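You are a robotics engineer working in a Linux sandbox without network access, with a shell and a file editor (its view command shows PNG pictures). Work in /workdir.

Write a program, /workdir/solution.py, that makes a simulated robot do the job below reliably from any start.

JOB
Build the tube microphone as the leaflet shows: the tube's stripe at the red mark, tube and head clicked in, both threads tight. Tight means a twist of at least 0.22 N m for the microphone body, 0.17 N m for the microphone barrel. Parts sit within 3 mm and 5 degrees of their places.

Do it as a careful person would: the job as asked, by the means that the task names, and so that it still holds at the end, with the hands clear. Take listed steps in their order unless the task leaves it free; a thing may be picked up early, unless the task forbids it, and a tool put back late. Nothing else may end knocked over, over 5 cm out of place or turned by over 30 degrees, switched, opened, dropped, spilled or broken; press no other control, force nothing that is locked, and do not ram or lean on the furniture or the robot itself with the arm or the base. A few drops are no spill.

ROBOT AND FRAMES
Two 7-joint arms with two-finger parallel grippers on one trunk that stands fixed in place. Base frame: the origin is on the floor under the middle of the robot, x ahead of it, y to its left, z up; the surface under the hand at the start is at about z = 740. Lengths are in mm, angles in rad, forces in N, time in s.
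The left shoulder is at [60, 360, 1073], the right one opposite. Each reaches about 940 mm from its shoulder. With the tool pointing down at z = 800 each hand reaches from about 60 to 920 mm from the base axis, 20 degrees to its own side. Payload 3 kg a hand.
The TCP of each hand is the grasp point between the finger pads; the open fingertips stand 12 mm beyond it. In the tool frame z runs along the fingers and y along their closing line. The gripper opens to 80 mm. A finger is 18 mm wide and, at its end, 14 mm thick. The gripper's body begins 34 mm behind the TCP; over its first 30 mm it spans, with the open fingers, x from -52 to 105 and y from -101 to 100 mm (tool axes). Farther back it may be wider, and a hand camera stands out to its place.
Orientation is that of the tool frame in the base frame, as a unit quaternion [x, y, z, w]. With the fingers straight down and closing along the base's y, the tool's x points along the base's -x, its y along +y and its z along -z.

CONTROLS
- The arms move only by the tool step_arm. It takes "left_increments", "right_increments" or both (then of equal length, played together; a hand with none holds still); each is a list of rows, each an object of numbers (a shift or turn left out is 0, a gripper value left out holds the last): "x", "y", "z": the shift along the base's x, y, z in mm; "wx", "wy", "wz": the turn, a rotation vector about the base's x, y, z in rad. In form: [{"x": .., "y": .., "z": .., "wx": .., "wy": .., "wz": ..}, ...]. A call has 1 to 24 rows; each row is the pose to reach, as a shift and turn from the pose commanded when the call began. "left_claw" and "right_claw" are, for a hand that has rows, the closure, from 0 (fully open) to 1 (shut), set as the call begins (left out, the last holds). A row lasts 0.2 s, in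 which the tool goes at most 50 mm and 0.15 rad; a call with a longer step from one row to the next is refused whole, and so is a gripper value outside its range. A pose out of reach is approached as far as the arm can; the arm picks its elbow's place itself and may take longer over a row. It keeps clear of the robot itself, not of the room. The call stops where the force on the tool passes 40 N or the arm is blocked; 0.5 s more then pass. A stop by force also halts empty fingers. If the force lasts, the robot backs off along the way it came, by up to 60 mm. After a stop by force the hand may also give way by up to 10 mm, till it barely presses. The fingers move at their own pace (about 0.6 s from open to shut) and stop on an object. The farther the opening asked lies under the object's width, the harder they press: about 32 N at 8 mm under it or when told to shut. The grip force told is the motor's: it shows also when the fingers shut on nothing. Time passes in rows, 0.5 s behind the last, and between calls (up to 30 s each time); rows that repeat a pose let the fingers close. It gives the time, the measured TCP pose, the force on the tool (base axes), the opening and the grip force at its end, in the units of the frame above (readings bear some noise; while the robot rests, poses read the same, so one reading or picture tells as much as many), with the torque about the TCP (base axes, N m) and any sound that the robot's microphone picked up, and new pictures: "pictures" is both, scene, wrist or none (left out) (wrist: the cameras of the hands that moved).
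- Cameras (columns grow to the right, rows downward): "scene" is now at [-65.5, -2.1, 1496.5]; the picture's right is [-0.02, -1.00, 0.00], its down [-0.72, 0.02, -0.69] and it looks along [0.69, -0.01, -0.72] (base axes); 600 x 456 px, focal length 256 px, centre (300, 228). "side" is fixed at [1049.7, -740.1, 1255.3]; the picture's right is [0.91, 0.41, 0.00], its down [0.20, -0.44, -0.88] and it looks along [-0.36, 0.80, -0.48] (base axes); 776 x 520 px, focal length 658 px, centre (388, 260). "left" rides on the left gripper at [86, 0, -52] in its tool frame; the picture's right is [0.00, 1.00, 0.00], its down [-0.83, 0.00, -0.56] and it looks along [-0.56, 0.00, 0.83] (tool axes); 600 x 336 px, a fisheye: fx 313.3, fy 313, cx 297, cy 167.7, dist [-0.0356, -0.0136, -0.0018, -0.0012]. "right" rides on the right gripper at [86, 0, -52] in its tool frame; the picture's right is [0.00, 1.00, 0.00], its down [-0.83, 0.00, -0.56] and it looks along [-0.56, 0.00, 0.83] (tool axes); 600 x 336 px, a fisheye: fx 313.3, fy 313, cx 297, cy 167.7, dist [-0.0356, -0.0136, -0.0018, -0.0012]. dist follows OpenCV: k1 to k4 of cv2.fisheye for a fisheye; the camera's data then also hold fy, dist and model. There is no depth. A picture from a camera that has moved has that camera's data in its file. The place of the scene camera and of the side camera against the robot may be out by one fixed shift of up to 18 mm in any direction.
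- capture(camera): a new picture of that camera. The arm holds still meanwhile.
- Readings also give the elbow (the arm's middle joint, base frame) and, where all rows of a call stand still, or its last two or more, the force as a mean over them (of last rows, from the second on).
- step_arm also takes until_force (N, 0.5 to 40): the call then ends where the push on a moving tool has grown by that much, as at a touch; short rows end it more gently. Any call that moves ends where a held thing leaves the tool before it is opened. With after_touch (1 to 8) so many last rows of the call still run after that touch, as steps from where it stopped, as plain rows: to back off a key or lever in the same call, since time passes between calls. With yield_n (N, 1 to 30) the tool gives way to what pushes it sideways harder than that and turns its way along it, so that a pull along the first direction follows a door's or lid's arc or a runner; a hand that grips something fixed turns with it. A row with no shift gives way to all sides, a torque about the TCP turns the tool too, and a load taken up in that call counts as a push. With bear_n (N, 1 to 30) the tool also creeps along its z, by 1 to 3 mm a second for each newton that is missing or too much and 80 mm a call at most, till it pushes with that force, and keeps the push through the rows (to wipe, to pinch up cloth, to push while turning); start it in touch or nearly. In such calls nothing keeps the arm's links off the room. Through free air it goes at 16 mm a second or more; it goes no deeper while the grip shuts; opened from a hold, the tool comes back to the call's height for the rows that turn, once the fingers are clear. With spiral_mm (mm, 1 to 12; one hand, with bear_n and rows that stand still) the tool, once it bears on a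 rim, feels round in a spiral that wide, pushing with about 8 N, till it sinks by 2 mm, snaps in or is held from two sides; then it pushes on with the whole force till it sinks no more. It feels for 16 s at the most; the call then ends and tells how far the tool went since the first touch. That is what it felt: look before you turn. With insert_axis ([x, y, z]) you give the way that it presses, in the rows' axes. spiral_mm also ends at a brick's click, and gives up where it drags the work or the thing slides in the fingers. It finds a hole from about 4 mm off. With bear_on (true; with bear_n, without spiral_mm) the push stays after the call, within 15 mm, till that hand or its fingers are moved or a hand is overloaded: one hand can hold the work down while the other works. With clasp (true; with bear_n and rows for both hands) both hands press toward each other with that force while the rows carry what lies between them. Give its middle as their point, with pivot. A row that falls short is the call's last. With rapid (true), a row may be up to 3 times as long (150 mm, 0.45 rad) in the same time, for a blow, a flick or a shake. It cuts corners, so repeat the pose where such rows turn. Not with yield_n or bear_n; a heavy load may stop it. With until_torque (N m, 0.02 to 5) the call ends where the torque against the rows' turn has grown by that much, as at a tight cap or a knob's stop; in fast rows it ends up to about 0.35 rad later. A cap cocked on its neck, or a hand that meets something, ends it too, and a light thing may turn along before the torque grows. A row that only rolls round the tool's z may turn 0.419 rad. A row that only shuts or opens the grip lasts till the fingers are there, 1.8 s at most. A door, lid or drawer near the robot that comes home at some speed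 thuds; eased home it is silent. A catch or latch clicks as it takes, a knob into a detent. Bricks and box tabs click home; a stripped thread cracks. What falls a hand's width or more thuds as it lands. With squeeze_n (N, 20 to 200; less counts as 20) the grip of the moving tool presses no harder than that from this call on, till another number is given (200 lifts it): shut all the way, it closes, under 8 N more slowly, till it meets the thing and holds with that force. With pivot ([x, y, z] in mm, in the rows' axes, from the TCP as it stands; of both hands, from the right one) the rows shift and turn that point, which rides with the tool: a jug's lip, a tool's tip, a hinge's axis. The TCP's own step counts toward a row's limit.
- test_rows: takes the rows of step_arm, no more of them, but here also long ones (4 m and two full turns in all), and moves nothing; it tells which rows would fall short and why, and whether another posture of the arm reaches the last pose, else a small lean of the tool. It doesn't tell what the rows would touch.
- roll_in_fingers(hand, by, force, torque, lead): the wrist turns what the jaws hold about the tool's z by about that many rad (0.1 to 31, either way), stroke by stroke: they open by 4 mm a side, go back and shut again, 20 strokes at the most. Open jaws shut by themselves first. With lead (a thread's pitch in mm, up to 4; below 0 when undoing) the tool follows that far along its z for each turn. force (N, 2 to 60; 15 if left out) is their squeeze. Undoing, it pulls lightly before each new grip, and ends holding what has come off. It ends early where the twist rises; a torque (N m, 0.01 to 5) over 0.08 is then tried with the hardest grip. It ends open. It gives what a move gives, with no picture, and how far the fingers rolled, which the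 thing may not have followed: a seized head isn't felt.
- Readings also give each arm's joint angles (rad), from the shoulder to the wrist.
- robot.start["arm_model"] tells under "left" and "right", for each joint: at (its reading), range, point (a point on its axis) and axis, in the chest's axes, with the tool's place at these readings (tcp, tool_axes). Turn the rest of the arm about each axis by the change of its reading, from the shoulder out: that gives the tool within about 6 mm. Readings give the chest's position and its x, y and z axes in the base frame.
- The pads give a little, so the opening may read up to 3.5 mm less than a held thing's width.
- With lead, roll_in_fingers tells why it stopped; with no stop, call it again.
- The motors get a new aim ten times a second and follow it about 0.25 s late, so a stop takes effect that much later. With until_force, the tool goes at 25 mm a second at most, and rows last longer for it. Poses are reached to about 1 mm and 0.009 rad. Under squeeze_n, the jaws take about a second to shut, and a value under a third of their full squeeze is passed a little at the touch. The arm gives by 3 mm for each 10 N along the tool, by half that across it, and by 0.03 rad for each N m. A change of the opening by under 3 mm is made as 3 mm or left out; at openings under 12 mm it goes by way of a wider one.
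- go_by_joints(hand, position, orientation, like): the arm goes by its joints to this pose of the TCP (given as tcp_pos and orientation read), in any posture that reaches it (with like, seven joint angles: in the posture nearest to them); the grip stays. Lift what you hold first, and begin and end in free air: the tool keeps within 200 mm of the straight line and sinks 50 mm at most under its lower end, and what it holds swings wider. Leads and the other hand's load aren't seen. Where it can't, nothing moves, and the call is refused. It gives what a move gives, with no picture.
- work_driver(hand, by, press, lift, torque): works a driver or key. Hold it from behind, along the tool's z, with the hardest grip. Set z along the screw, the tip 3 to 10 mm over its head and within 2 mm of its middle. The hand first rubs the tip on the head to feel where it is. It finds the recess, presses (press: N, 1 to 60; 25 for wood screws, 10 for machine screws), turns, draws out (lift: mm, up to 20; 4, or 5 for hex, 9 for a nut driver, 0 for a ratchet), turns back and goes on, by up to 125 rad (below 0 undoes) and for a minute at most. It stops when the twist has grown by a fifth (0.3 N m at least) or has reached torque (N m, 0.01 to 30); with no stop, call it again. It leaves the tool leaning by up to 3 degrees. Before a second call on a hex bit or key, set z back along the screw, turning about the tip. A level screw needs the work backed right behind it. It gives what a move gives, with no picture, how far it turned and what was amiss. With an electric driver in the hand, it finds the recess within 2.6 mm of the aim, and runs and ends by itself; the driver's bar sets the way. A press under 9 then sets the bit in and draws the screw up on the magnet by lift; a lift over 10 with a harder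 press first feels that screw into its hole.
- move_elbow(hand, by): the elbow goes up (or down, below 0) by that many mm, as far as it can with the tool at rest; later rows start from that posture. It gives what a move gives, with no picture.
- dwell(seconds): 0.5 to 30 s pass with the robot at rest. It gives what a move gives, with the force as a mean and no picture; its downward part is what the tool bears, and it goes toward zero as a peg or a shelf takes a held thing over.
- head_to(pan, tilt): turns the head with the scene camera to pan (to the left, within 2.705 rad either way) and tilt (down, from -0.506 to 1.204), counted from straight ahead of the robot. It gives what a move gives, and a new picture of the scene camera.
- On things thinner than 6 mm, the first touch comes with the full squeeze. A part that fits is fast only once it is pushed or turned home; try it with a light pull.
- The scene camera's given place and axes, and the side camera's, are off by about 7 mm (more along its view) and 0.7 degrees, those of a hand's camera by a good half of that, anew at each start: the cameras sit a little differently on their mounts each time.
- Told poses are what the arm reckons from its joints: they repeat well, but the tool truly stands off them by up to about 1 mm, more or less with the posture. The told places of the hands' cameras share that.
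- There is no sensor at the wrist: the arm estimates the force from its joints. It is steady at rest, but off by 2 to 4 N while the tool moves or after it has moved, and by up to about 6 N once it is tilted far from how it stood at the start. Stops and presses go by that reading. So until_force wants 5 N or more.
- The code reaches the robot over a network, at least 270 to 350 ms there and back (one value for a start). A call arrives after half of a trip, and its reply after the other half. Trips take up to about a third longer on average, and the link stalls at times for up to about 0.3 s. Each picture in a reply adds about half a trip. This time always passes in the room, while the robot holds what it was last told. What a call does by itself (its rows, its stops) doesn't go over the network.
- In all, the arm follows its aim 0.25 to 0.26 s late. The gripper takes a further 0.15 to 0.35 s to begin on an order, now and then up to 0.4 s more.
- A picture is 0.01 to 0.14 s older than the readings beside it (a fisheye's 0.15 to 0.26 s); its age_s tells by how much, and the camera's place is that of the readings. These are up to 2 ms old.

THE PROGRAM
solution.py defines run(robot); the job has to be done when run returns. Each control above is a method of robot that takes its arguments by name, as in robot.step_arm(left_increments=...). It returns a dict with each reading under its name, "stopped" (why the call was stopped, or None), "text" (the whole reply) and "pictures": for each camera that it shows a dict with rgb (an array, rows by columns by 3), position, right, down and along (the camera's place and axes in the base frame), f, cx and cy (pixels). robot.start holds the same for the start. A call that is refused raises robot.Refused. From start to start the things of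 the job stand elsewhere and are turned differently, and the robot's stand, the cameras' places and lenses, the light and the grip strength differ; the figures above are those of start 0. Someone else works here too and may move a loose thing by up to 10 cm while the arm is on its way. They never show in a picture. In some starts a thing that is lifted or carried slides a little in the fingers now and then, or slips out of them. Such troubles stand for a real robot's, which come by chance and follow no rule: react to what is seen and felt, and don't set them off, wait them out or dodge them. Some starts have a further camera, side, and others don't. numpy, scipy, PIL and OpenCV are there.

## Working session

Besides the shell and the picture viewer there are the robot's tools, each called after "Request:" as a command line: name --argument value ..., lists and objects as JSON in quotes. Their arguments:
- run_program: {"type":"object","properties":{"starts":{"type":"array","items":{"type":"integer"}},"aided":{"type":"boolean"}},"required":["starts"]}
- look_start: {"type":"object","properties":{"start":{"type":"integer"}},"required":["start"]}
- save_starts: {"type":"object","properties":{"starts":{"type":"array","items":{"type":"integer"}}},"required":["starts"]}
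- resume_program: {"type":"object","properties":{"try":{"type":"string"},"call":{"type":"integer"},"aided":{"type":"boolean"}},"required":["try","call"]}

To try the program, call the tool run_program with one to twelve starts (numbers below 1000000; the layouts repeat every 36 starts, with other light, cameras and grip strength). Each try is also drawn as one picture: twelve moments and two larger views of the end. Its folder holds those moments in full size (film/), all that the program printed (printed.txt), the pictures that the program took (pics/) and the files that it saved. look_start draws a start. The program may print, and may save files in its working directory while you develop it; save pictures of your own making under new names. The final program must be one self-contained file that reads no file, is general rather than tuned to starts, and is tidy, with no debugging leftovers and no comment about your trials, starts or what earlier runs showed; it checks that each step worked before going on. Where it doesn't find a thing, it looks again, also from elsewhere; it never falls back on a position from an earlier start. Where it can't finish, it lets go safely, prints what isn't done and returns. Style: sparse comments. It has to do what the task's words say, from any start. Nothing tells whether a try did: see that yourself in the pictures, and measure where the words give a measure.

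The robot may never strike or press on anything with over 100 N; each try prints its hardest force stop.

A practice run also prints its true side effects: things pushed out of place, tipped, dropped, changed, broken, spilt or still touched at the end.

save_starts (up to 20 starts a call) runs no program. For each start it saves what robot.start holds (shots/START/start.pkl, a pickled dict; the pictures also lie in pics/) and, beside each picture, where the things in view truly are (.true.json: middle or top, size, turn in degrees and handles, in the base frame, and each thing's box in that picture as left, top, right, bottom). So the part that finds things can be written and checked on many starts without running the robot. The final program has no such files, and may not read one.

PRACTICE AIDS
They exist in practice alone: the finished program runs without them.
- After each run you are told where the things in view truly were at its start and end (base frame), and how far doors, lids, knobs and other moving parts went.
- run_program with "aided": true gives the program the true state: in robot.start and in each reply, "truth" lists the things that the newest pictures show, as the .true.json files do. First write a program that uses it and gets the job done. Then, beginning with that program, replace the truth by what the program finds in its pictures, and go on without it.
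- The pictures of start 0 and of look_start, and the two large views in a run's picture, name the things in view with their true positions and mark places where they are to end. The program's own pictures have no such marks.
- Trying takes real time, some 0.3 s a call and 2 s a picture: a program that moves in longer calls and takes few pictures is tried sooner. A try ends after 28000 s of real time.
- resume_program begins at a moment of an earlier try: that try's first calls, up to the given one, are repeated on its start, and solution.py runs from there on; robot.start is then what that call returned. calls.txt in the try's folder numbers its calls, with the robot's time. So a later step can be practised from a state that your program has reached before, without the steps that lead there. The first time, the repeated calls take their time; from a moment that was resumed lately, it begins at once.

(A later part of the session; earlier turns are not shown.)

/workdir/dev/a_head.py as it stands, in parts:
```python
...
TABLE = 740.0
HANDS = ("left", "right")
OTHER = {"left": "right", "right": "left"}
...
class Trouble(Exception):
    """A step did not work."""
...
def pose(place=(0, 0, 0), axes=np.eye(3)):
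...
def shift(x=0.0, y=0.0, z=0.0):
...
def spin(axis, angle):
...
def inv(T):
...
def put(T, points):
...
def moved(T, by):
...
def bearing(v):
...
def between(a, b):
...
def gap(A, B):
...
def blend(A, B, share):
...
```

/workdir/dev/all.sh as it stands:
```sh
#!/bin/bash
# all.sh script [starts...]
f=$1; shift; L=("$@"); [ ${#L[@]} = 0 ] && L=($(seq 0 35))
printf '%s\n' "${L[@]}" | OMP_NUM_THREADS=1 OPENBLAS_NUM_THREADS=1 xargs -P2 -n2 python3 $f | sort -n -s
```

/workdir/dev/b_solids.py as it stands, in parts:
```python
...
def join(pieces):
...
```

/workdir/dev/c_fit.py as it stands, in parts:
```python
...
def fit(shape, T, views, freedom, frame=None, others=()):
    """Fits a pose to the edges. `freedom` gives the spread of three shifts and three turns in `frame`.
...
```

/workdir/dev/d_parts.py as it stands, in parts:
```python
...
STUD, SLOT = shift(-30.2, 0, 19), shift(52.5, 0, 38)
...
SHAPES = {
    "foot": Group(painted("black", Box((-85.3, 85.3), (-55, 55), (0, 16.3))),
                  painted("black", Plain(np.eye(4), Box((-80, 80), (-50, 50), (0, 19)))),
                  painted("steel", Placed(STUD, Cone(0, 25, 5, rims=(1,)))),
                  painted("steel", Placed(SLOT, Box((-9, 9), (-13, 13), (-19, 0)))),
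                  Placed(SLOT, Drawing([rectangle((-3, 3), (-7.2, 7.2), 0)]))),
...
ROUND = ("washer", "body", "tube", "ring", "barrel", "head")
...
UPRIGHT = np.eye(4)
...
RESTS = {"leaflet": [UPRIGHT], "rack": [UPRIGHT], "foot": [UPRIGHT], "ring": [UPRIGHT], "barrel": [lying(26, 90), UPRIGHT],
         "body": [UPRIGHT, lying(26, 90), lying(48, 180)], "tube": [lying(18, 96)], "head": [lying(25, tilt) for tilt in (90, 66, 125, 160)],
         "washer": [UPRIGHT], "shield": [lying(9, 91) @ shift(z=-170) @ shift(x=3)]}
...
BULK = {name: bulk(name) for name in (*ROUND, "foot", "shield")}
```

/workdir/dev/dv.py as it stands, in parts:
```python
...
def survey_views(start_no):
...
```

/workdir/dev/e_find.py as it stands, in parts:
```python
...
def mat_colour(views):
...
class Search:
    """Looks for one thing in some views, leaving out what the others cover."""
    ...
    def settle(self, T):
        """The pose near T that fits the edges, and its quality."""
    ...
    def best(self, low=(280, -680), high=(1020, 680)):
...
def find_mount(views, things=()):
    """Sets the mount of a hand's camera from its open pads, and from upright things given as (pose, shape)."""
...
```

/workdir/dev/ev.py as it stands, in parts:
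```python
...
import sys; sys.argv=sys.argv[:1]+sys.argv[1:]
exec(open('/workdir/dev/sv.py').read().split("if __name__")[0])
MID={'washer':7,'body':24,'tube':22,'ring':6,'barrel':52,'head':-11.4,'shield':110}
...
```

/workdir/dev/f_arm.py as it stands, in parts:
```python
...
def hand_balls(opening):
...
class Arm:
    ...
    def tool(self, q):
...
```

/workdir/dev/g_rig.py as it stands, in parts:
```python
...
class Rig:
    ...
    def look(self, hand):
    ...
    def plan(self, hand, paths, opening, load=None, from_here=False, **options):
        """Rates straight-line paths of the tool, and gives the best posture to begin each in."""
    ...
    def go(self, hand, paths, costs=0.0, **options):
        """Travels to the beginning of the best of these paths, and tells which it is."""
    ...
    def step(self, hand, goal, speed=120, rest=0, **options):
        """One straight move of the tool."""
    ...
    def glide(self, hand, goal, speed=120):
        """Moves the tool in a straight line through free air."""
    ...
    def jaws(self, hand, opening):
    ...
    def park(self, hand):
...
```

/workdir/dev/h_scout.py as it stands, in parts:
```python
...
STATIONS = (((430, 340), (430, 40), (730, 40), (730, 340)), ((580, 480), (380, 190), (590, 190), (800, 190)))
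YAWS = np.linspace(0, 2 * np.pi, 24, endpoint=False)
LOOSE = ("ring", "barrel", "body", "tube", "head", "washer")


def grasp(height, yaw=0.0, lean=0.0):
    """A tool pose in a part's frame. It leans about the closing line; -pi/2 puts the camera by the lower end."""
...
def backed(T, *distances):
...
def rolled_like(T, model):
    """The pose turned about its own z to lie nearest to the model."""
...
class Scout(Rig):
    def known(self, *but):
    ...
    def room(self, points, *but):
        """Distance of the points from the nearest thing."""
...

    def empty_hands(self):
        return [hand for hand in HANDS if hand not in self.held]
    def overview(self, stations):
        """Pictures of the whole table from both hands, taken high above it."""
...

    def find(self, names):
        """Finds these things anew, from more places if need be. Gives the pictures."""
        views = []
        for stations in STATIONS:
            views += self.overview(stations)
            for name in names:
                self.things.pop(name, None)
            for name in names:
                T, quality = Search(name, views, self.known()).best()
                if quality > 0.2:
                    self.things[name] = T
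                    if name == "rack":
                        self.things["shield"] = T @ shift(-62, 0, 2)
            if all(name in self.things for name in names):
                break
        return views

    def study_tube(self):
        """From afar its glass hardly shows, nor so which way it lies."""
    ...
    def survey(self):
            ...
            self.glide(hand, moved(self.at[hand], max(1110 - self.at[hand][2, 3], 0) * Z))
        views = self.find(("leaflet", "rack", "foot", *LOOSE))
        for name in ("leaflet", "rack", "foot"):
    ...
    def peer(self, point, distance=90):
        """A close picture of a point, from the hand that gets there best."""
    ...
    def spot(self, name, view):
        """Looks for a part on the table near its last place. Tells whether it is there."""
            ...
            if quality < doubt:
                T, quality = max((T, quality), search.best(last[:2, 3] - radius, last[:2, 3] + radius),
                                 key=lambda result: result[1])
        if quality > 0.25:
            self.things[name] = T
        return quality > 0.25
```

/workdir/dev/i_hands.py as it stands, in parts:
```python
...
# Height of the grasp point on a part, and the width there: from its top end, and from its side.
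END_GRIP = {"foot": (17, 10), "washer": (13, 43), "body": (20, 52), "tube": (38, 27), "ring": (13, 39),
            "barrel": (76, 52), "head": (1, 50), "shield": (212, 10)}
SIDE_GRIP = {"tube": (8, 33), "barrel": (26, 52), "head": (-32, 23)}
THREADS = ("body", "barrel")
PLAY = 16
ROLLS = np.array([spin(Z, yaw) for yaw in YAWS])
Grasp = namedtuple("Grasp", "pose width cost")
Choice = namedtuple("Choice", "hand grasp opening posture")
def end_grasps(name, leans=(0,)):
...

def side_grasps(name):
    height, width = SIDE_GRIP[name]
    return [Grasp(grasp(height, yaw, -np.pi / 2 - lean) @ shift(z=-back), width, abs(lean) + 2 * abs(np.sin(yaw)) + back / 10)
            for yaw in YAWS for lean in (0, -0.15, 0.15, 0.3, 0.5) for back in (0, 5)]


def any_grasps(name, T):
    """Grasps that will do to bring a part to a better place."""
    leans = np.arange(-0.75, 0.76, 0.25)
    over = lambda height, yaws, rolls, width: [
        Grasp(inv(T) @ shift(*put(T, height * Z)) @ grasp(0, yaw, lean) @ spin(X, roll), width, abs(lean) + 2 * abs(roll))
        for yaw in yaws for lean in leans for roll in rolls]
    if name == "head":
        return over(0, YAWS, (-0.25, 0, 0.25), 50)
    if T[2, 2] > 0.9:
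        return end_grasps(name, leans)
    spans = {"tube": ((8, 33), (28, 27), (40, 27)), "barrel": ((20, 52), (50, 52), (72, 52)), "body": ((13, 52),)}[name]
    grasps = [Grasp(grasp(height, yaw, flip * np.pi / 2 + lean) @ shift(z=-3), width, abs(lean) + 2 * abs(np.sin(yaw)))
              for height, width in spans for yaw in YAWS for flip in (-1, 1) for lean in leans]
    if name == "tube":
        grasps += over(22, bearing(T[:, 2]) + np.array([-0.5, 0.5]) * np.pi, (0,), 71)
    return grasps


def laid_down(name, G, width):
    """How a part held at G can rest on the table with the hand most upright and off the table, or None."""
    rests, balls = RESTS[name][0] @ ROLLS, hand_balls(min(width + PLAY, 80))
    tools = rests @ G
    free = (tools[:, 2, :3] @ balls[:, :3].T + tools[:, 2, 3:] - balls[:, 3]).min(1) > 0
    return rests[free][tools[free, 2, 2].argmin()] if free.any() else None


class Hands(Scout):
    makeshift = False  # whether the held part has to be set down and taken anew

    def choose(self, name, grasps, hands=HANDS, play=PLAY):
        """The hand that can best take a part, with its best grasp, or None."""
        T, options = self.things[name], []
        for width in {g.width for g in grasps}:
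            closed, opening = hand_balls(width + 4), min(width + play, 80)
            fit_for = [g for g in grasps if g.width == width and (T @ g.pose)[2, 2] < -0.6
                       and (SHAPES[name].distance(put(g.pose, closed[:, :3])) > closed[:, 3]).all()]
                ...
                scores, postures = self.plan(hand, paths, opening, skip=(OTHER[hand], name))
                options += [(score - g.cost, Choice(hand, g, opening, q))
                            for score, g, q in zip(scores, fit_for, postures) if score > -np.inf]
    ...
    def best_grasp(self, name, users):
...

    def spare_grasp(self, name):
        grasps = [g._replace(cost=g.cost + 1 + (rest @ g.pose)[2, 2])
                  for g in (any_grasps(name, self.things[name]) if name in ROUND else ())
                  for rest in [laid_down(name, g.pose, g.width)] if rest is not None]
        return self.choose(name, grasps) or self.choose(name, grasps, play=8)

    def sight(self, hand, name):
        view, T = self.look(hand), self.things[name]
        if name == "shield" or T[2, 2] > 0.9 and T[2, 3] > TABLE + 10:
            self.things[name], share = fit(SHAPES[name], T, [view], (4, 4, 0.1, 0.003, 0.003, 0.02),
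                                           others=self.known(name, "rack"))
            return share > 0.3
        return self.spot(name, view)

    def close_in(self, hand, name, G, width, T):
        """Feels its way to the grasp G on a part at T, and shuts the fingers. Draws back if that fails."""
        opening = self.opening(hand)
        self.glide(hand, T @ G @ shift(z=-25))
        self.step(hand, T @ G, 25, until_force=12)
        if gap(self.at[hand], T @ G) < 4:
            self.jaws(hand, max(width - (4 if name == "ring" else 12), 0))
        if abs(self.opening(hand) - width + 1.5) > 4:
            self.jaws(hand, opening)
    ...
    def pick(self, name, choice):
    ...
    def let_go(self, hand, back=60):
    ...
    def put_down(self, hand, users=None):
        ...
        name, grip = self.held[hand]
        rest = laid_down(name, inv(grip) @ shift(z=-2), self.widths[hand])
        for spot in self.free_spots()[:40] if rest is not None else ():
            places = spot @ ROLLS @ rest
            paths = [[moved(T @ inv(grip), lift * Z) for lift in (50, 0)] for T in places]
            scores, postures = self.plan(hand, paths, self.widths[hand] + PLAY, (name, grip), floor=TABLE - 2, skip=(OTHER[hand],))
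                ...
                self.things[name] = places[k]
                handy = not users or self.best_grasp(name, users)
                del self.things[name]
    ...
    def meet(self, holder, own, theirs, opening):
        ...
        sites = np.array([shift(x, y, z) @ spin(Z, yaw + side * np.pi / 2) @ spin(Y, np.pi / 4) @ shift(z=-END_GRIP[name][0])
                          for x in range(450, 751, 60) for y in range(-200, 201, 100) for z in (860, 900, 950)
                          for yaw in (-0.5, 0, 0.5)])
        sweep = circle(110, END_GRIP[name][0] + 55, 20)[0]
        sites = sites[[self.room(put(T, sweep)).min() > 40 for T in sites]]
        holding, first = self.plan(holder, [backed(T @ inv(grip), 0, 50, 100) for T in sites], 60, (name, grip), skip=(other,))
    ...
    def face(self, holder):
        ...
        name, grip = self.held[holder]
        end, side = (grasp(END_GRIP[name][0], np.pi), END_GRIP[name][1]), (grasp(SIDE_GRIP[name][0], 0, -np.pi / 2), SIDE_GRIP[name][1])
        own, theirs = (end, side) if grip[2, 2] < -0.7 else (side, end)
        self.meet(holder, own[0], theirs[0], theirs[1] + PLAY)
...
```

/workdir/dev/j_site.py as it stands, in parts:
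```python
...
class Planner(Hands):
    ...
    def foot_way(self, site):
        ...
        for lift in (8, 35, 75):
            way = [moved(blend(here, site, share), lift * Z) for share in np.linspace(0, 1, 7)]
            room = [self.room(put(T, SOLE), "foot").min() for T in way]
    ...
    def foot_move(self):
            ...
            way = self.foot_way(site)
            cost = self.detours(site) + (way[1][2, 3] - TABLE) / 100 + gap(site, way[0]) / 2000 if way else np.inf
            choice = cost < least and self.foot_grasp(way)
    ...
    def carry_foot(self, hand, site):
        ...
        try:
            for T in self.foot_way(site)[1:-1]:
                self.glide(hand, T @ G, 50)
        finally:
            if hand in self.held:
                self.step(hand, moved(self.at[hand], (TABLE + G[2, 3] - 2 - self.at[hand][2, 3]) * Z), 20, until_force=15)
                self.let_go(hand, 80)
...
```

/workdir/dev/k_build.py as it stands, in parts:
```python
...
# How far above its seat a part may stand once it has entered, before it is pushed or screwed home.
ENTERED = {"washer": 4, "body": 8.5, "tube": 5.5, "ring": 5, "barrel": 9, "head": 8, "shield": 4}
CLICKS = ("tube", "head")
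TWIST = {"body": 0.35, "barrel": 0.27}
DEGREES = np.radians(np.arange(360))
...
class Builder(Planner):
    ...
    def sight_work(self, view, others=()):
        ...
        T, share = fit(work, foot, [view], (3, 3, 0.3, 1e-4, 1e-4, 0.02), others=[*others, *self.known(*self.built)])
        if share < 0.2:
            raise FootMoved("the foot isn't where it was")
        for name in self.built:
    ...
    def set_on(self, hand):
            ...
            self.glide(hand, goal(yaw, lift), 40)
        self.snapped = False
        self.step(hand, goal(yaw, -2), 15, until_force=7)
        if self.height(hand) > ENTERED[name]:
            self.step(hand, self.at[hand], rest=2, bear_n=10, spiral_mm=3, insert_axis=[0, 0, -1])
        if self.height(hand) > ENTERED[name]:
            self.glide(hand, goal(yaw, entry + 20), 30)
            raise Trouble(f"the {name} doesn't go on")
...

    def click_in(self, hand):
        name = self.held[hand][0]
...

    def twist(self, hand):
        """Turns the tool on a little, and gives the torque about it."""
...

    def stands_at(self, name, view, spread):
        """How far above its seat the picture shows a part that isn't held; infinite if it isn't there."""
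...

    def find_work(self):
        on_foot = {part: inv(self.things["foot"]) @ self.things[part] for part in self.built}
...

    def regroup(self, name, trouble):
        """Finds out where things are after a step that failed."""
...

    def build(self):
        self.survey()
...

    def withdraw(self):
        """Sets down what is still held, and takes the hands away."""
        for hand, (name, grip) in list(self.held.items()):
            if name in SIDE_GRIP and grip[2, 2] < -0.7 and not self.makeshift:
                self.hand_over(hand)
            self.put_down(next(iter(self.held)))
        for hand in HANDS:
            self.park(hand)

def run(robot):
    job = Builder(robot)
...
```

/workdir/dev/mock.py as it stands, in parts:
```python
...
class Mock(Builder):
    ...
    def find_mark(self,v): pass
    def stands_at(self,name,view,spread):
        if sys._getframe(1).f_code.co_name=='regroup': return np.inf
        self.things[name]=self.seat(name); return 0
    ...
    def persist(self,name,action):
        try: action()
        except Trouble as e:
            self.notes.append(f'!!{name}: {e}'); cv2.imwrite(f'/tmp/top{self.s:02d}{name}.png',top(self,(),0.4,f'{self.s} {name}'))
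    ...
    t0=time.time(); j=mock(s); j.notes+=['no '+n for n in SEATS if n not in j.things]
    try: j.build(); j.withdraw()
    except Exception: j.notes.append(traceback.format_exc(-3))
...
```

```bash
cd /workdir/dev; cat ../runs/*/log.txt | grep -o "heard:[^;.]*" | sed 's/[0-9.]\+//g' | sort | uniq -c
python3 - <<'EOF'
import re
def sub(path, old, new):
    s=open(path).read()
    assert s.count(old)==1, (path, old, s.count(old))
    open(path,'w').write(s.replace(old,new))

# ---- scout
sub('h_scout.py', s:=open('h_scout.py').read()[open('h_scout.py').read().index('    def find(self, names):'):open('h_scout.py').read().index('    def study_tube')],
'''    def find(self, names):
        """Finds these things anew, from more places if need be. Gives the pictures."""
        views, last = [], {name: self.things[name] for name in names if name in self.things and name != "shield"}
        for stations, doubt in zip(STATIONS, (0.3, 0.2)):
            views += self.overview(stations)
            self.things = {name: T for name, T in self.things.items() if name not in names}
            for name in last:
                self.note(name, *Search(name, views, self.known()).settle(last[name]), 0.4)
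            for name in names:
                if name == "shield" and "rack" in self.things:
                    self.note(name, *fit(SHAPES[name], self.things["rack"] @ RACKED, views, STANDING), 0.35)
                if name not in self.things:
                    self.note(name, *Search(name, views, self.known()).best(), doubt)
            if all(name in self.things for name in names):
                break
        return views

''')
sub('h_scout.py','''    def empty_hands(self):''','''    def note(self, name, T, quality, doubt):
        if quality > doubt:
            self.things[name] = T
        return quality > doubt

    def empty_hands(self):''')
sub('h_scout.py','''LOOSE = ("ring", "barrel", "body", "tube", "head", "washer")
''','''LOOSE = ("ring", "barrel", "body", "tube", "head", "washer")
RACKED = shift(-62, 0, 2)
STANDING = (4, 4, 0.1, 0.003, 0.003, 0.02)
''')
sub('h_scout.py','self.find(("leaflet", "rack", "foot", *LOOSE))','self.find(("leaflet", "rack", "shield", "foot", *LOOSE))')
sub('h_scout.py','''                T, quality = max((T, quality), search.best(last[:2, 3] - radius, last[:2, 3] + radius),
                                 key=lambda result: result[1])
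        if quality > 0.25:
            self.things[name] = T
        return quality > 0.25
''','''                other = search.best(last[:2, 3] - radius, last[:2, 3] + radius)
                T, quality = other if other[1] > quality + 0.1 else (T, quality)
        return self.note(name, T, quality, 0.25)
''')

# ---- hands
sub('i_hands.py','"foot": (17, 10)','"foot": (14, 10)')
sub('i_hands.py','''SIDE_GRIP = {"tube": (8, 33), "barrel": (26, 52), "head": (-32, 23)}
''','''SIDE_GRIP = {"tube": (8, 33), "barrel": (26, 52), "head": (-32, 23), "shield": (108, 12)}
SPARE_GRIPS = {"tube": ((8, 33), (28, 27), (40, 27)), "barrel": ((20, 52), (50, 52), (72, 52)),
               "body": ((8, 52), (20, 52), (42, 40))}
''')
s=open('i_hands.py').read()
sub('i_hands.py', s[s.index('def side_grasps(name):'):s.index('class Hands(Scout):')],
'''def side_grasps(name):
    height, width = SIDE_GRIP[name]
    yaws, backs = (YAWS[::12], (6, 9)) if name == "shield" else (YAWS, (0, 5))
    return [Grasp(grasp(height, yaw, -np.pi / 2 - lean) @ shift(z=-back), width, abs(lean) + back / 10)
            for yaw in yaws for lean in (0, -0.15, 0.15, 0.3, 0.5) for back in backs]


def any_grasps(name, T):
    """Grasps that will do to bring a part to a better place, or to turn it over."""
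    leans, tilt = np.arange(-7, 8) / 8, between(T[:3, 2], Z)
    over = lambda height, yaws, rolls, width: [
        Grasp(inv(T) @ shift(*put(T, height * Z)) @ grasp(0, yaw, lean) @ spin(X, roll), width, abs(lean))
        for yaw in yaws for lean in leans[1::2] for roll in rolls]
    if name == "head":
        return over(0, YAWS, (-0.25, 0, 0.25), 50)
    if name not in SPARE_GRIPS:
        return end_grasps(name, leans[1::2])
    grasps = [Grasp(grasp(height, yaw, flip * tilt + lean) @ shift(z=-3), width, abs(lean))
              for height, width in SPARE_GRIPS[name] for yaw in YAWS for lean in leans
              for flip in ((1,) if abs(T[2, 2]) > 0.9 else (-1, 1))]
    if name == "tube":
        grasps += over(22, bearing(T[:, 2]) + np.array([-0.5, 0.5]) * np.pi, (0,), 71)
    return grasps


def from_above(tool):
    return tool[2, 2] < -0.6 and abs(tool[2, 1]) < 0.55


def laid_down(name, G, width):
    """The most usual way in which a part held at G can be put on the table, and its rank. None if there is none."""
    balls = hand_balls(min(width + PLAY, 80))
    for rank, rest in enumerate(RESTS[name]):
        rests = rest @ (ROLLS if name in ROUND else ROLLS[::12])
        tools = rests @ G
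        free = (tools[:, 2, :3] @ balls[:, :3].T + tools[:, 2, 3:] - balls[:, 3]).min(1) > 0
        if free.any():
            return rests[free][tools[free, 2, 2].argmin()], rank
    return None, None


''')
sub('i_hands.py','''g.width == width and (T @ g.pose)[2, 2] < -0.6''','''g.width == width and from_above(T @ g.pose)''')
sub('i_hands.py','''options += [(score - g.cost, Choice(hand, g, opening, q))''','''options += [(score - g.cost - 2 * abs((T @ g.pose)[2, 1]), Choice(hand, g, opening, q))''')
s=open('i_hands.py').read()
sub('i_hands.py', s[s.index('    def spare_grasp(self, name):'):s.index('    def close_in(')],
'''    def spare_grasp(self, name):
        T, grasps = self.things[name], []
        for g in any_grasps(name, T) if name in ROUND else side_grasps(name):
            rest, rank = laid_down(name, g.pose, g.width) if from_above(T @ g.pose) else (None, None)
            if rest is not None:
                grasps.append(g._replace(cost=g.cost + 1 + (rest @ g.pose)[2, 2] + 4 * rank))
        return self.choose(name, grasps) or self.choose(name, grasps, play=8)

    def sight(self, hand, name):
        """Looks at a thing close up. Tells whether it is there."""
        view, T = self.look(hand), self.things[name]
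        if name == "foot":
            T = shift(*T[:2, 3], TABLE) @ spin(Z, bearing(T[:, 0]))
            freedom = (4, 4, 0.1, 1e-4, 1e-4, 0.12)
            return self.note(name, *fit(SHAPES[name], T, [view], freedom, T @ STUD, self.known(name)), 0.4)
        if T[2, 2] > 0.9 and (name == "shield" or T[2, 3] > TABLE + 10):
            return self.note(name, *fit(SHAPES[name], T, [view], STANDING, others=self.known(name, "rack")), 0.3)
        return self.spot(name, view)

''')
sub('i_hands.py','if abs(self.opening(hand) - width + 1.5) > 4:','if not width - min(8, width / 2) < self.opening(hand) < width + 3:')
sub('i_hands.py','rest = laid_down(name, inv(grip) @ shift(z=-2), self.widths[hand])','rest, rank = laid_down(name, inv(grip) @ shift(z=-2), self.widths[hand])')
sub('i_hands.py','handy = not users or self.best_grasp(name, users)','handy = rank or not users or self.best_grasp(name, users)')
sub('i_hands.py','''for z in (860, 900, 950)''','''for z in (860, 900, 950, 1000)''')
sub('i_hands.py','''        sites = sites[[self.room(put(T, sweep)).min() > 40 for T in sites]]''','''        sites = sites[[self.room(put(T, sweep)).min() > 40 for T in sites]]''')
sub('i_hands.py','''        end, side = (grasp(END_GRIP[name][0], np.pi), END_GRIP[name][1]), (grasp(SIDE_GRIP[name][0], 0, -np.pi / 2), SIDE_GRIP[name][1])
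''','''        end = grasp(END_GRIP[name][0], np.pi if name in ROUND else np.pi / 2), END_GRIP[name][1]
        side = grasp(SIDE_GRIP[name][0], 0, -np.pi / 2), SIDE_GRIP[name][1]
''')

# ---- site
sub('j_site.py','''way = [moved(blend(here, site, share), lift * Z) for share in np.linspace(0, 1, 7)]''',
 '''way = [moved(blend(here @ STUD, site @ STUD, share) @ inv(STUD), lift * Z) for share in np.linspace(0, 1, 7)]''')
sub('j_site.py','''cost = self.detours(site) + (way[1][2, 3] - TABLE) / 100 + gap(site, way[0]) / 2000 if way else np.inf''',
 '''cost = self.detours(site) + min((way[1][2, 3] - TABLE - 7) / 10, 3) + gap(site, way[0]) / 2000 if way else np.inf''')
sub('j_site.py','''            for T in self.foot_way(site)[1:-1]:
                self.glide(hand, T @ G, 50)
''','''            for T in self.foot_way(site)[1::6]:
                stopped = self.step(hand, moved(T @ G, 3 * Z), 60)["stopped"]  # the arm sags under the weight
                if stopped:
                    raise Trouble(stopped)
''')
sub('j_site.py','(TABLE + G[2, 3] - 2 - self.at[hand][2, 3])','(TABLE + G[2, 3] - 4 - self.at[hand][2, 3])')

# ---- build
sub('k_build.py','''"ring": 5, "barrel": 9''','''"ring": 34, "barrel": 9''')
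sub('k_build.py','''TWIST = {''','''# Where the fingertips can press on a part: its top, and their opening.
TOPS = {"washer": (14, 20), "tube": (58, 0), "ring": (12, 31), "head": (24.6, 0), "shield": (220, 0)}
TWIST = {''')
sub('k_build.py','if share < 0.2:\n            raise FootMoved','if share < 0.3:\n            raise FootMoved')
sub('k_build.py','''        self.snapped = False
        self.step(hand, goal(yaw, -2), 15, until_force=7)
        if self.height(hand) > ENTERED[name]:
            self.step(hand, self.at[hand], rest=2, bear_n=10, spiral_mm=3, insert_axis=[0, 0, -1])
        if self.height(hand) > ENTERED[name]:
''','''        # Pinched, the ring is oval and would jam on the glass. Let go on the tube's top, it slides down by itself.
        self.step(hand, goal(yaw, 30 if name == "ring" else -2), 15, until_force=7)
        if self.height(hand) > ENTERED[name] and name != "ring":
            self.step(hand, self.at[hand], rest=2, bear_n=10, spiral_mm=3, insert_axis=[0, 0, -1])
        if self.height(hand) > ENTERED[name] or name == "barrel" and not self.snapped:
''')
s=open('k_build.py').read()
sub('k_build.py', s[s.index('    def click_in(self, hand):'):s.index('    def twist(self, hand):')],
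'''    def click_in(self, hand, name):
        for force in (26, 38):
            if not self.snapped:
                self.step(hand, moved(self.at[hand], -(ENTERED[name] + 0.3 * force) * Z), 4, until_force=force)
        if not self.snapped:
            self.glide(hand, moved(self.at[hand], 35 * Z), 30)
            raise Trouble(f"the {name} doesn't click in")

    def tamp(self, name):
        """Presses a part that has entered home with the fingertips. Tells which hand did it."""
        top, opening = TOPS[name]
        goal = lambda yaw, lift: self.seat(name) @ grasp(top + 12 + lift, yaw)
        paths = [[goal(yaw, lift) for lift in (ENTERED[name] + 50, 3)] for yaw in YAWS]
        hand = max(self.empty_hands(), key=lambda hand: self.plan(hand, paths, opening, skip=(OTHER[hand], name))[0].max())
        self.park(OTHER[hand])
        self.jaws(hand, opening)
        yaw = YAWS[self.go(hand, paths, skip=(name,))]
        self.sight_work(self.look(hand))
        self.glide(hand, goal(yaw, ENTERED[name] + 8))
        self.step(hand, goal(yaw, -5), 15, until_force=10)
        if name in CLICKS:
            self.click_in(hand, name)
        self.glide(hand, goal(yaw, 50))
        self.jaws(hand, 80)
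        return hand

''')
s=open('k_build.py').read()
sub('k_build.py', s[s.index('    def stands_at(self'):s.index('    def find_work(self):')],
'''    def stands_at(self, name, view, spread, doubt):
        """How far above its seat the picture shows a part that isn't held; infinite if it isn't there."""
        self.sight_work(view)
        seat = rolled_like(self.seat(name), self.things.get(name, UPRIGHT)) if name in ROUND else self.seat(name)
        T, share = fit(SHAPES[name], seat, [view], (1, 1, spread, 0.01, 0.01, 1e-4), others=self.known(name))
        return T[2, 3] - seat[2, 3] if self.note(name, T, share, doubt) else np.inf

    def fit_new(self, name):
        """Brings a part from the table to its seat. Tells which hand did it."""
        hand = self.take(name, self.users(name))
        if name in SIDE_GRIP and name in ROUND:
            self.inspect(hand)
        self.set_on(hand)
        if name in THREADS:
            self.screw_on(hand)
        elif name in CLICKS:
            self.click_in(hand, name)
        elif name != "ring":
            self.step(hand, moved(self.at[hand], -8 * Z), 8, until_force=10)
        self.let_go(hand)
        return hand

    def fit_again(self, name):
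        """Drives home a part that has entered its seat. Tells which hand did it."""
        if name not in THREADS:
            return self.tamp(name)
        choice = self.best_grasp(name, HANDS)
        if not choice or not self.pick(name, choice):
            raise Trouble(f"no hand can take hold of the {name} again")
        self.screw_on(choice.hand)
        self.let_go(choice.hand)
        return choice.hand

    def add(self, name):
        """Takes one step of the leaflet, from wherever the part is by now."""
        if name == "barrel" and not self.snapped:  # the tube was heard to come out
            self.empty()
            self.tamp("tube")
        entered = name in self.things and gap(self.things[name], self.seat(name)) < ENTERED[name]
        view = self.look(self.fit_again(name) if entered else self.fit_new(name))
        if self.stands_at(name, view, 4, 0.25) > 4.5:
            raise Trouble(f"the {name} doesn't sit in its place")
        if name == "body":
            self.find_mark(view)
        if name == "barrel":
            self.snapped = False  # from here on the sounds are the head's
        if name == "shield" and not self.snapped:
            self.tamp("head")
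        self.built.append(name)

''')
s=open('k_build.py').read()
sub('k_build.py', s[s.index('    def regroup(self'):s.index('    def build(self):')],
'''    def on_seat(self, name):
        view = self.peer(put(self.seat(name), END_GRIP[name][0] * Z), 70)
        return self.stands_at(name, view, SEATS[name][2] / 3 + 2, 0.25 if name == "washer" else 0.45) < np.inf

    def regroup(self, name, doubt_foot):
        """Finds out where things are after a step that failed."""
        last = [*self.at.values(), *([self.things[name]] if name in self.things else [])]
        by_seat = name in SEATS and min(np.hypot(*(T - self.seat(name))[:2, 3]) for T in last) < 40
        for hand in self.empty_hands():
            path = backed(self.at[hand], 0, 50)
            if self.at[hand][2, 3] < TABLE + 150 and self.plan(hand, [path[1:]], self.opening(hand), from_here=True)[0][0] > -np.inf:
                self.glide(hand, path[1])
        if doubt_foot:
            self.find_work()
        if self.held or by_seat and self.on_seat(name):
            return
        self.find(["rack", "shield"] if name == "shield" else [part for part in LOOSE if part not in self.built])
        if "tube" not in self.built:
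            self.study_tube()
        if name not in self.things and not by_seat:
            self.on_seat(name)

    def persist(self, name, action):
        trouble = None
        for attempt in range(8):
            try:
                if trouble:
                    self.regroup(name, name == "foot" or isinstance(trouble, FootMoved) or attempt == 3)
                return action()
            except Trouble as caught:
                trouble = caught
                print(f"Trouble with the {name}: {trouble}.")
        raise Trouble(f"the {name} couldn't be put in place")

''')
s=open('k_build.py').read()
sub('k_build.py', s[s.index('    def withdraw(self):'):s.index('def run(robot):')],
'''    def withdraw(self):
        self.empty()
        for hand in HANDS:
            self.park(hand)


''')
open('i_hands.py','a').write('''
    def empty(self):
        """Sets down what is held."""
        for hand, (name, grip) in list(self.held.items()):
            if laid_down(name, inv(grip) @ shift(z=-2), self.widths[hand])[0] is None and name in SIDE_GRIP:
                self.hand_over(hand)
            self.put_down(next(iter(self.held)))
''')
EOF
cat off.py dv.py; ls ../shots | head -50 | tr '\n' ' '; ls *.pkl /tmp/*.pkl 2>/dev/null | head -60
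```

```text
      1 heard: pop
      1 heard: pop stopped in row  (right hand): it sank and bears again, or is held from two sides
      7 heard: snap
      1 heard: snap  stopped in row  (left hand): it sank and bears again, or is held from two sides
      1 heard: snap  stopped in row  (right hand): it sank and bears again, or is held from two sides
      1 heard: snap stopped in row  (left hand): the force on the tool changed by as much as was asked
      1 heard: snap stopped in row  (right hand): the force on the tool changed by as much as was asked
exec(open('/workdir/dev/dv.py').read())
import time
class R:
    Refused=Exception
def world(s):
    r=R(); r.start=start(s); j=Hands(r); t=truth(s)
    for n in('foot','washer','ring','leaflet','body'):
        if NAMES[n] in t: j.things[n]=tpose(t[NAMES[n]])
    j.things['shield']=tpose(t[NAMES['shield']])@shift(z=2); j.things['rack']=j.things['shield']@shift(-62,0,-2)@spin(Z,np.pi)
    for n,mid,dy in(('tube',22,-61),('barrel',52,180),('head',-11,180)):
        k=t[NAMES[n]]; h=pickle.load(open('/workdir/dev/headings.pkl','rb')).get((s,n),d2r(k['yaw']+dy))
        j.things[n]=lie(*k['centre'],h,d2r(k['tilt']))@shift(z=-mid)
    return j
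if __name__=='__main__':
  for s in range(int(sys.argv[1]),36,2):
    j=world(s); out=[]; t0=time.time()
    for n in('foot','washer','body','tube','ring','barrel','head','shield'):
        c=j.choose(n,side_grasps(n) if n in SIDE_GRIP else end_grasps(n))
        if not c and n in ROUND:
            c=j.choose(n,any_grasps(n,j.things[n])); k='fetch'
            if not c: c=j.choose(n,any_grasps(n,j.things[n]),8); k='TIGHT'
            out.append(f"{n} {k} w{c.grasp.width} {c.grasp.cost:.2f}" if c else n+' NONE')
        elif not c: out.append(n+' NONE')
        elif n=='shield' and c.grasp.cost>0: out.append(f"{n} {c.grasp.cost:.2f}")
        if n!='foot': del j.things[n]
    if out: print(s,round(time.time()-t0),' | '.join(out),flush=True)
import sys,glob,pickle,json,os
sys.path.insert(0,'/workdir/dev')
from mont import *
from truth import truth,start
for _f in sorted(glob.glob('/workdir/dev/[a-y]_*.py')): exec(compile(open(_f).read(),_f,'exec'))
np.set_printoptions(precision=2,suppress=True,linewidth=170)
def draw(v,things,s=3,box=None,gamma=0.6,others=()):
    im=(255*(v.picture['rgb'][...,::-1]/255)**gamma).astype('uint8')
    uvs=[v.project(put(T,visible_outline(v,sh,T,others)[0])) for T,sh in things]
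    if box is None: x0,y0,x1,y1=0,0,*v.size
    elif isinstance(box,int):
        c=v.project(things[0][0][:3,3]) if not len(uvs[0]) else (uvs[0].min(0)+uvs[0].max(0))/2
        x0=int(np.clip(c[0]-box/2,0,v.size[0]-box)); y0=int(np.clip(c[1]-box/2,0,v.size[1]-box)); x1,y1=x0+box,y0+box
    else: x0,y0,x1,y1=box
    im=cv2.resize(im[y0:y1,x0:x1],None,fx=s,fy=s,interpolation=cv2.INTER_CUBIC)
    for uv in uvs:
        for u in uv: cv2.circle(im,tuple(int(k) for k in ((u-(x0,y0)+.5)*s-.5)*16),12,(0,255,255),-1,cv2.LINE_AA,4)
    return im
from scipy.optimize import minimize
d2r=np.radians
def survey_views(start_no):
    f=sorted(glob.glob(f'/workdir/runs/*start{start_no}/survey.pkl'))[-1]
    V={'left':[],'right':[],'scene':[]}
    for h,p,o in pickle.load(open(f,'rb')):
        v=View(p); v.hand=h
        if h!='scene': v.tool=v.told@inv(CAMERA); v.blockers=[(v.tool,hand_solid(o))]; v.opening=o
        V[h].append(v)
    return V
def tpose(t,dyaw=0): return shift(t['centre'][0],t['centre'][1],740)@spin(Z,d2r(t['yaw']+dyaw))
def edge_score(shape,T,views,w=0.6):
    s=[]
    for v in views:
        p,n=visible_outline(v,shape,T)
        if len(p):
            uv=v.project(put(T,p)); s.append(np.sqrt(np.minimum(contrast(sample(v.logs,uv+w*n)-sample(v.logs,uv-w*n)),0.3)))
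    return np.concatenate(s).mean() if s else 0
def tune(make,params,items,span=2.0,rounds=2,keys=None):
    """items: [[T,views,freedom]]"""
    params=dict(params)
    for r in range(rounds):
        for k in keys or params:
            xs=params[k]+np.linspace(-span,span,13)
            sc=np.array([np.mean([edge_score(make(**{**params,k:x}),T,vs) for T,vs,_ in items]) for x in xs])
            i=int(np.clip(sc.argmax(),1,11)); den=sc[i-1]+sc[i+1]-2*sc[i]
            params[k]=round(float(xs[i]+np.clip((sc[i-1]-sc[i+1])/(2*den-1e-12),-1,1)*(xs[1]-xs[0])),2)
        for it in items: it[0]=fit(make(**params),it[0],it[1],it[2])[0]
        span*=0.5
    return params
def triang(obs):
    """obs: [(view,(u,v))]"""
    from scipy.optimize import least_squares
    r=least_squares(lambda p:np.concatenate([v.project(p)-uv for v,uv in obs]),obs[0][0].eye+200*obs[0][0].T[:3,2]); return r.x,abs(r.fun).max()
NAMES={'foot':'microphone foot','washer':'shock washer','ring':'tube damper ring','body':'microphone body','tube':'microphone tube','barrel':'microphone barrel','head':'capsule head','shield':'pop shield','leaflet':'leaflet'}
FLAT=[20,20,1e-3,1e-5,1e-5,1]
def close_views(s):
    f=sorted(glob.glob(f'/workdir/runs/*start{s}/close.pkl'))[-1]; out=[]
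    for n,h,p,o,t in pickle.load(open(f,'rb')):
        v=View(p); v.hand=h; v.tool=v.told@inv(CAMERA); v.blockers=[(v.tool,hand_solid(o))]; v.opening=o; v.part={b:a for a,b in NAMES.items()}[n]; v.t=t; out.append(v)
    return out
def lie(x,y,z,heading,tilt): return shift(x,y,z)@spin(Z,heading)@spin(Y,tilt)
def true_poses(s,V):
    t=full_truth(s); P={}
    for n in('foot','washer','ring','leaflet'):
        if NAMES[n] in t: P[n]=tpose(t[NAMES[n]])
    P['body']=tpose(t[NAMES['body']],-90); P['shield']=tpose(t[NAMES['shield']])@shift(z=2); P['rack']=P['shield']@shift(-62,0,-2)@spin(Z,np.pi)
    for n,mid,dy in(('tube',22,-61),('barrel',52,180),('head',-11,180)):
        k=t[NAMES[n]]; hs=[d2r(k['yaw']+dy)] if k['tilt'] in(90,96) else np.arange(0,6.28,.1)
        c=[lie(*k['centre'],h,d2r(k['tilt']))@shift(z=-mid) for h in hs]
        P[n]=max(c,key=lambda T:edge_score(SHAPES[n],T,V,1.)) if len(c)>1 else c[0]
    return P
def full_truth(s):
    t=dict(truth(s%36))
    if glob.glob(f'/workdir/runs/*start{s}/close.pkl'):
        for k,x in pickle.load(open(sorted(glob.glob(f'/workdir/runs/*start{s}/close.pkl'))[-1],'rb'))[0][4].items(): t.setdefault(k,x)
    return t
0 1 10 11 12 13 14 15 16 17 18 19 2 20 21 22 23 24 25 26 27 28 29 3 30 31 32 33 34 35 4 5 6 7 8 9 /tmp/F.pkl
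/tmp/bench.pkl
/tmp/fail10head.pkl
/tmp/fail12head.pkl
/tmp/fail15head.pkl
/tmp/fail21tube.pkl
/tmp/fail22head.pkl
/tmp/fail22tube.pkl
/tmp/fail25head.pkl
/tmp/fail30head.pkl
/tmp/fail30shield.pkl
/tmp/fail4head.pkl
/tmp/fail5head.pkl
/tmp/poses2.pkl
headings.pkl
mounts.pkl
```

```bash
cd /workdir/dev; ls ../runs/*/survey.pkl | sed 's/.*start//; s/\/.*//' | tr '\n' ' '; cat main_survey.py; cat > t_find.py <<'EOF'
EOF
rm t_find.py; cat > ofind.txt <<'EOF'
EOF
rm ofind.txt; cat > test_find.py <<'EOF'
exec(open('/workdir/dev/sv.py').read().split("if __name__")[0])
class R: Refused=Exception
class S(Scout):
    def overview(self,st):
        self.k+=1
        return list(self.V) if self.k==1 else []
    def note(self,name,T,q,d):
        if self.k==1: self.log.append(f'{name[:4]} {q:.2f}')
        return super().note(name,T,q,d)
for s in map(int,sys.argv[1:]):
    r=R(); r.start=start(s%36); j=S(r); j.k=0; j.log=[]
    if s>100: V=[v for v in load(f'020_start{s}').values()][:8]; V={h:[v for v in V if v.hand==h] for h in HANDS}
    else: V=survey_views(s)
    for h in HANDS:
        c=mat_colour(V[h]); find_mount(V[h])
        for v in V[h]: v.cast=c
    j.V=V['left']+V['right']
    j.find(("leaflet", "rack", "shield", "foot", *LOOSE))
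    ab=[fit(SHAPES['shield'],j.things['rack']@shift(x,0,2),j.V,STANDING)[1] for x in (0,62)]
    print(s,len(j.V),' '.join(j.log),'absent',np.round(ab,2),flush=True)
EOF
mv test_find.py Tfind.py; time ./all.sh Tfind.py 108 109 110 111 112 113
```

```text
36 37 41 48 42 43 47 49 53 61 import pickle,time
def aim(eye, target, right):
    z = unit(np.subtract(target, eye)); x = unit(right - z * (right @ z))
    return pose(eye, np.c_[x, np.cross(z, x), z]) @ inv(CAMERA)
def run(robot):
    rig=Rig(robot); out=[]; t0=time.time()
    for h in HANDS:
        rig.glide(h,moved(rig.at[h],(1110-rig.at[h][2,3])*Z))
    for h in HANDS:
        rig.park(HANDS[h=='left']); s=rig.arms[h].side
        for (x,y),(u,v),r in [((450,340),(480,320),Y),((430,40),(470,40),Y),((720,40),(720,40),-Y),((720,340),(720,320),-Y)]:
            T=aim(np.array([x,s*y,1160.]),(u,s*v,TABLE),r)
            rig.go(h,[[T]]); v=rig.look(h)
            out.append((h,v.picture,rig.opening(h)))
    rig.park(h)
    out.append(('scene',rig.call('capture',camera='scene')['pictures']['scene'],0))
    pickle.dump(out,open('survey.pkl','wb')); print(round(time.time()-t0))
108 8 leaf 0.31 rack 0.39 shie 0.55 foot 0.57 ring 0.44 barr 0.55 body 0.48 tube 0.40 head 0.42 wash 0.65 absent [0.16 0.21]
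109 8 leaf 0.37 rack 0.48 shie 0.61 foot 0.62 ring 0.54 barr 0.60 body 0.51 tube 0.46 head 0.53 wash 0.73 absent [0.17 0.24]
110 8 leaf 0.38 rack 0.40 shie 0.47 foot 0.55 ring 0.53 barr 0.61 body 0.46 tube 0.50 head 0.51 wash 0.65 absent [0.15 0.19]
111 8 leaf 0.34 rack 0.45 shie 0.52 foot 0.60 ring 0.51 barr 0.58 body 0.47 tube 0.45 head 0.47 wash 0.64 absent [0.14 0.18]
112 8 leaf 0.36 rack 0.43 shie 0.59 foot 0.58 ring 0.47 barr 0.57 body 0.49 tube 0.44 head 0.51 wash 0.61 absent [0.17 0.23]
113 8 leaf 0.35 rack 0.53 shie 0.55 foot 0.62 ring 0.55 barr 0.56 body 0.51 tube 0.43 head 0.47 wash 0.57 absent [0.17 0.2 ]
real	3m21.744s
user	4m59.991s
sys	0m2.478s
```

```bash
cd /workdir/dev; sed -i "s/def stands_at(self,name,view,spread):/def stands_at(self,name,view,spread,doubt):/; s/co_name=='regroup'/co_name=='on_seat'/" mock.py
python3 - <<'EOF'
s=open('/workdir/dev/mock.py').read()
s=s.replace("""    try: j.build(); j.withdraw()""","""    if os.environ.get('DROP'):
        for n,k in (('body',2),('shield',0),('barrel',1)):
            del j.things[n]; sp=j.free_spots(); j.things[n]=sp[RNG.integers(min(len(sp),60))]@spin(Z,RNG.uniform(0,6.3))@RESTS[n][k]
            while n=='shield' and j.room(put(j.things[n],BULK[n][:,:3]),n).min()<15: j.things[n]=sp[RNG.integers(len(sp))]@spin(Z,RNG.uniform(0,6.3))@RESTS[n][k]
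    try: j.build(); j.withdraw()""")
open('/workdir/dev/mock.py','w').write(s)
EOF
time DROP=1 ./all.sh mock.py 1 2 3 4
```

```text
 1 40 318 foot | foot | foot | foot | fetch body | fetch body | !!shield: no hand can take the shield
 2 24 319 fetch body | fetch body | fetch body | fetch body | fetch body | !!body: no hand can take the body
 3 45 364 foot | foot | foot | foot | fetch body | fetch body | fetch ring
 4 28 327 foot | foot | fetch body | fetch body
real	1m14.309s
user	2m16.303s
sys	0m0.854s
```

```bash
cd /workdir/dev; cat > ed.py <<'EOF'
def sub(path, old, new):
    s=open(path).read()
    assert s.count(old)==1, (path, old, s.count(old))
    open(path,'w').write(s.replace(old,new))
def span(path, a, b, new):
    s=open(path).read(); i=s.index(a); j=s.index(b,i) if b else len(s)
    open(path,'w').write(s[:i]+new+s[j:])
EOF
mv ed.py ED.py
python3 - <<'EOF'
from ED import *
sub('i_hands.py','def spare_grasp(self, name):','def spare_grasp(self, name, below=np.inf):')
sub('i_hands.py','''            if rest is not None:
                grasps''','''            if rest is not None and rank < below:
                grasps''')
sub('i_hands.py','handy = rank or not users or self.best_grasp(name, users)','handy = not users or self.best_grasp(name, users) or rank and self.spare_grasp(name, rank)')
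span('mock.py',"    if os.environ.get('DROP'):","    try: j.build()","")
sub('mock.py',"""        try: action()
""","""        k={'body':2,'shield':0,'barrel':1}.get(name)
        if os.environ.get('DROP') and k is not None:
            was=self.things.pop(name)[:2,3]
            while True:
                T=shift(*(was+RNG.normal(0,70,2)),TABLE)@spin(Z,RNG.uniform(0,6.3))@RESTS[name][k]
                if self.room(put(T,BULK[name][:,:3])).min()>10: break
            self.things[name]=T; self.notes.append(f'[{name} {T[:2,3].round()} {np.degrees(bearing(T[:,2])):.0f}]')
        try: action()
""")
EOF
time DROP=1 ./all.sh mock.py $(seq 0 11)
```

```text
 0 28 336 foot | [body [ 551. -247.] 15] | fetch body | fetch body | [barrel [ 608. -307.] 0] | fetch head | [shield [642. 534.] -145]
 1 24 316 foot | [body [ 515. -126.] 146] | fetch body | fetch body | [barrel [ 760. -219.] 0] | [shield [412. 451.] -20]
 2 23 335 [body [ 570. -370.] 15] | fetch body | fetch body | fetch body | fetch body | fetch body | !!body: no hand can take the body | [barrel [ 744. -292.] 0] | [shield [642. 534.] -145]
 3 51 334 foot | foot | foot | [body [751. 124.] 30] | fetch body | fetch body | [barrel [767. -95.] 0] | [shield [764. 135.] 108]
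 4 31 347 foot | [body [ 792. -131.] 15] | fetch body | fetch body | [barrel [599.  65.] 0] | [shield [642. 634.] -145] | fetch shield
 5 18 256 [body [415. 120.] -39] | fetch body | fetch body | short glide/let_go | short glide/let_go | short glide/let_go | !!body: the left arm fell short | [barrel [803. 171.] 0] | fetch head | [shield [ 612. -349.] -44] | !!shield: no hand can take the shield
 6 22 289 [body [449. -66.] 15] | fetch body | fetch body | [barrel [399. 190.] 0] | [shield [ 619. -621.] 63]
 7 20 289 [body [ 560. -204.] 108] | fetch body | fetch body | [barrel [ 635. -148.] 0] | [shield [797. 612.] -154]
 8 21 288 [body [599.  84.] 15] | fetch body | fetch body | [barrel [752.  23.] 0] | [shield [ 619. -821.] 63]
 9 23 307 foot | [body [504. -63.] 108] | fetch body | fetch body | [barrel [ 597. -182.] 0] | [shield [797. 512.] -154]
10 18 311 [body [ 785. -232.] 15] | fetch body | fetch body | [barrel [ 463. -249.] 0] | [shield [692. 584.] -145]
11 19 258 [body [798. -88.] -39] | fetch body | fetch body | short glide/let_go | short glide/let_go | short glide/let_go | !!body: the left arm fell short | [barrel [951. 406.] 0] | fetch barrel | [shield [ 612. -349.] -44] | !!shield: no hand can take the shield
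real	2m34.714s
user	4m53.014s
sys	0m2.521s
```

```bash
cd /workdir/dev; python3 - <<'EOF'
from ED import *
sub('i_hands.py','''paths = [[moved(T @ inv(grip), lift * Z) for lift in (50, 0)] for T in places]''','''paths = [[moved(T, 50 * Z), *backed(T, 0, 60)] for T in places @ inv(grip)]''')
EOF
cat > /tmp/d.py <<'EOF'
exec(open('/workdir/dev/mock.py').read().split("if __name__")[0])
def ld(s,n):
    j=mock(s); j.__dict__.update(pickle.load(open(f'/tmp/fail{s}{n}.pkl','rb'))); return j
j=ld(2,'body'); T=j.things['body']; print(T,j.held)
gs=[]
for g in any_grasps('body',T):
    if from_above(T@g.pose):
        rest,rank=laid_down('body',g.pose,g.width)
        if rank==0: gs.append(g); print(g.width,round(g.cost,2),g.pose[:3,3],(T@g.pose)[2,:3], (rest@g.pose)[2,:3], laid_down('body',g.pose@shift(z=-2),g.width)[1], laid_down('body',g.pose@shift(z=-2),g.width-1.5)[1])
c=j.spare_grasp('body'); print(c)
j=ld(5,'shield'); T=j.things['shield']; print(T,j.held,j.users('shield'), j.things['rack'][:3,3])
print(j.choose('shield',side_grasps('shield')))
cv2.imwrite('/tmp/a.png',top(j,(),0.6,''))
EOF
python3 /tmp/d.py
```

```text
Traceback (most recent call last):
  File "/tmp/d.py", line 1, in <module>
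    exec(open('/workdir/dev/mock.py').read().split("if __name__")[0])
    ~~~~^^^^^^^^^^^^^^^^^^^^^^^^^^^^^^^^^^^^^^^^^^^^^^^^^^^^^^^^^^^^^
  File "<string>", line 2
    exec(open('/workdir/dev/off.py').read().split("
                                                  ^
SyntaxError: unterminated string literal (detected at line 2)
```

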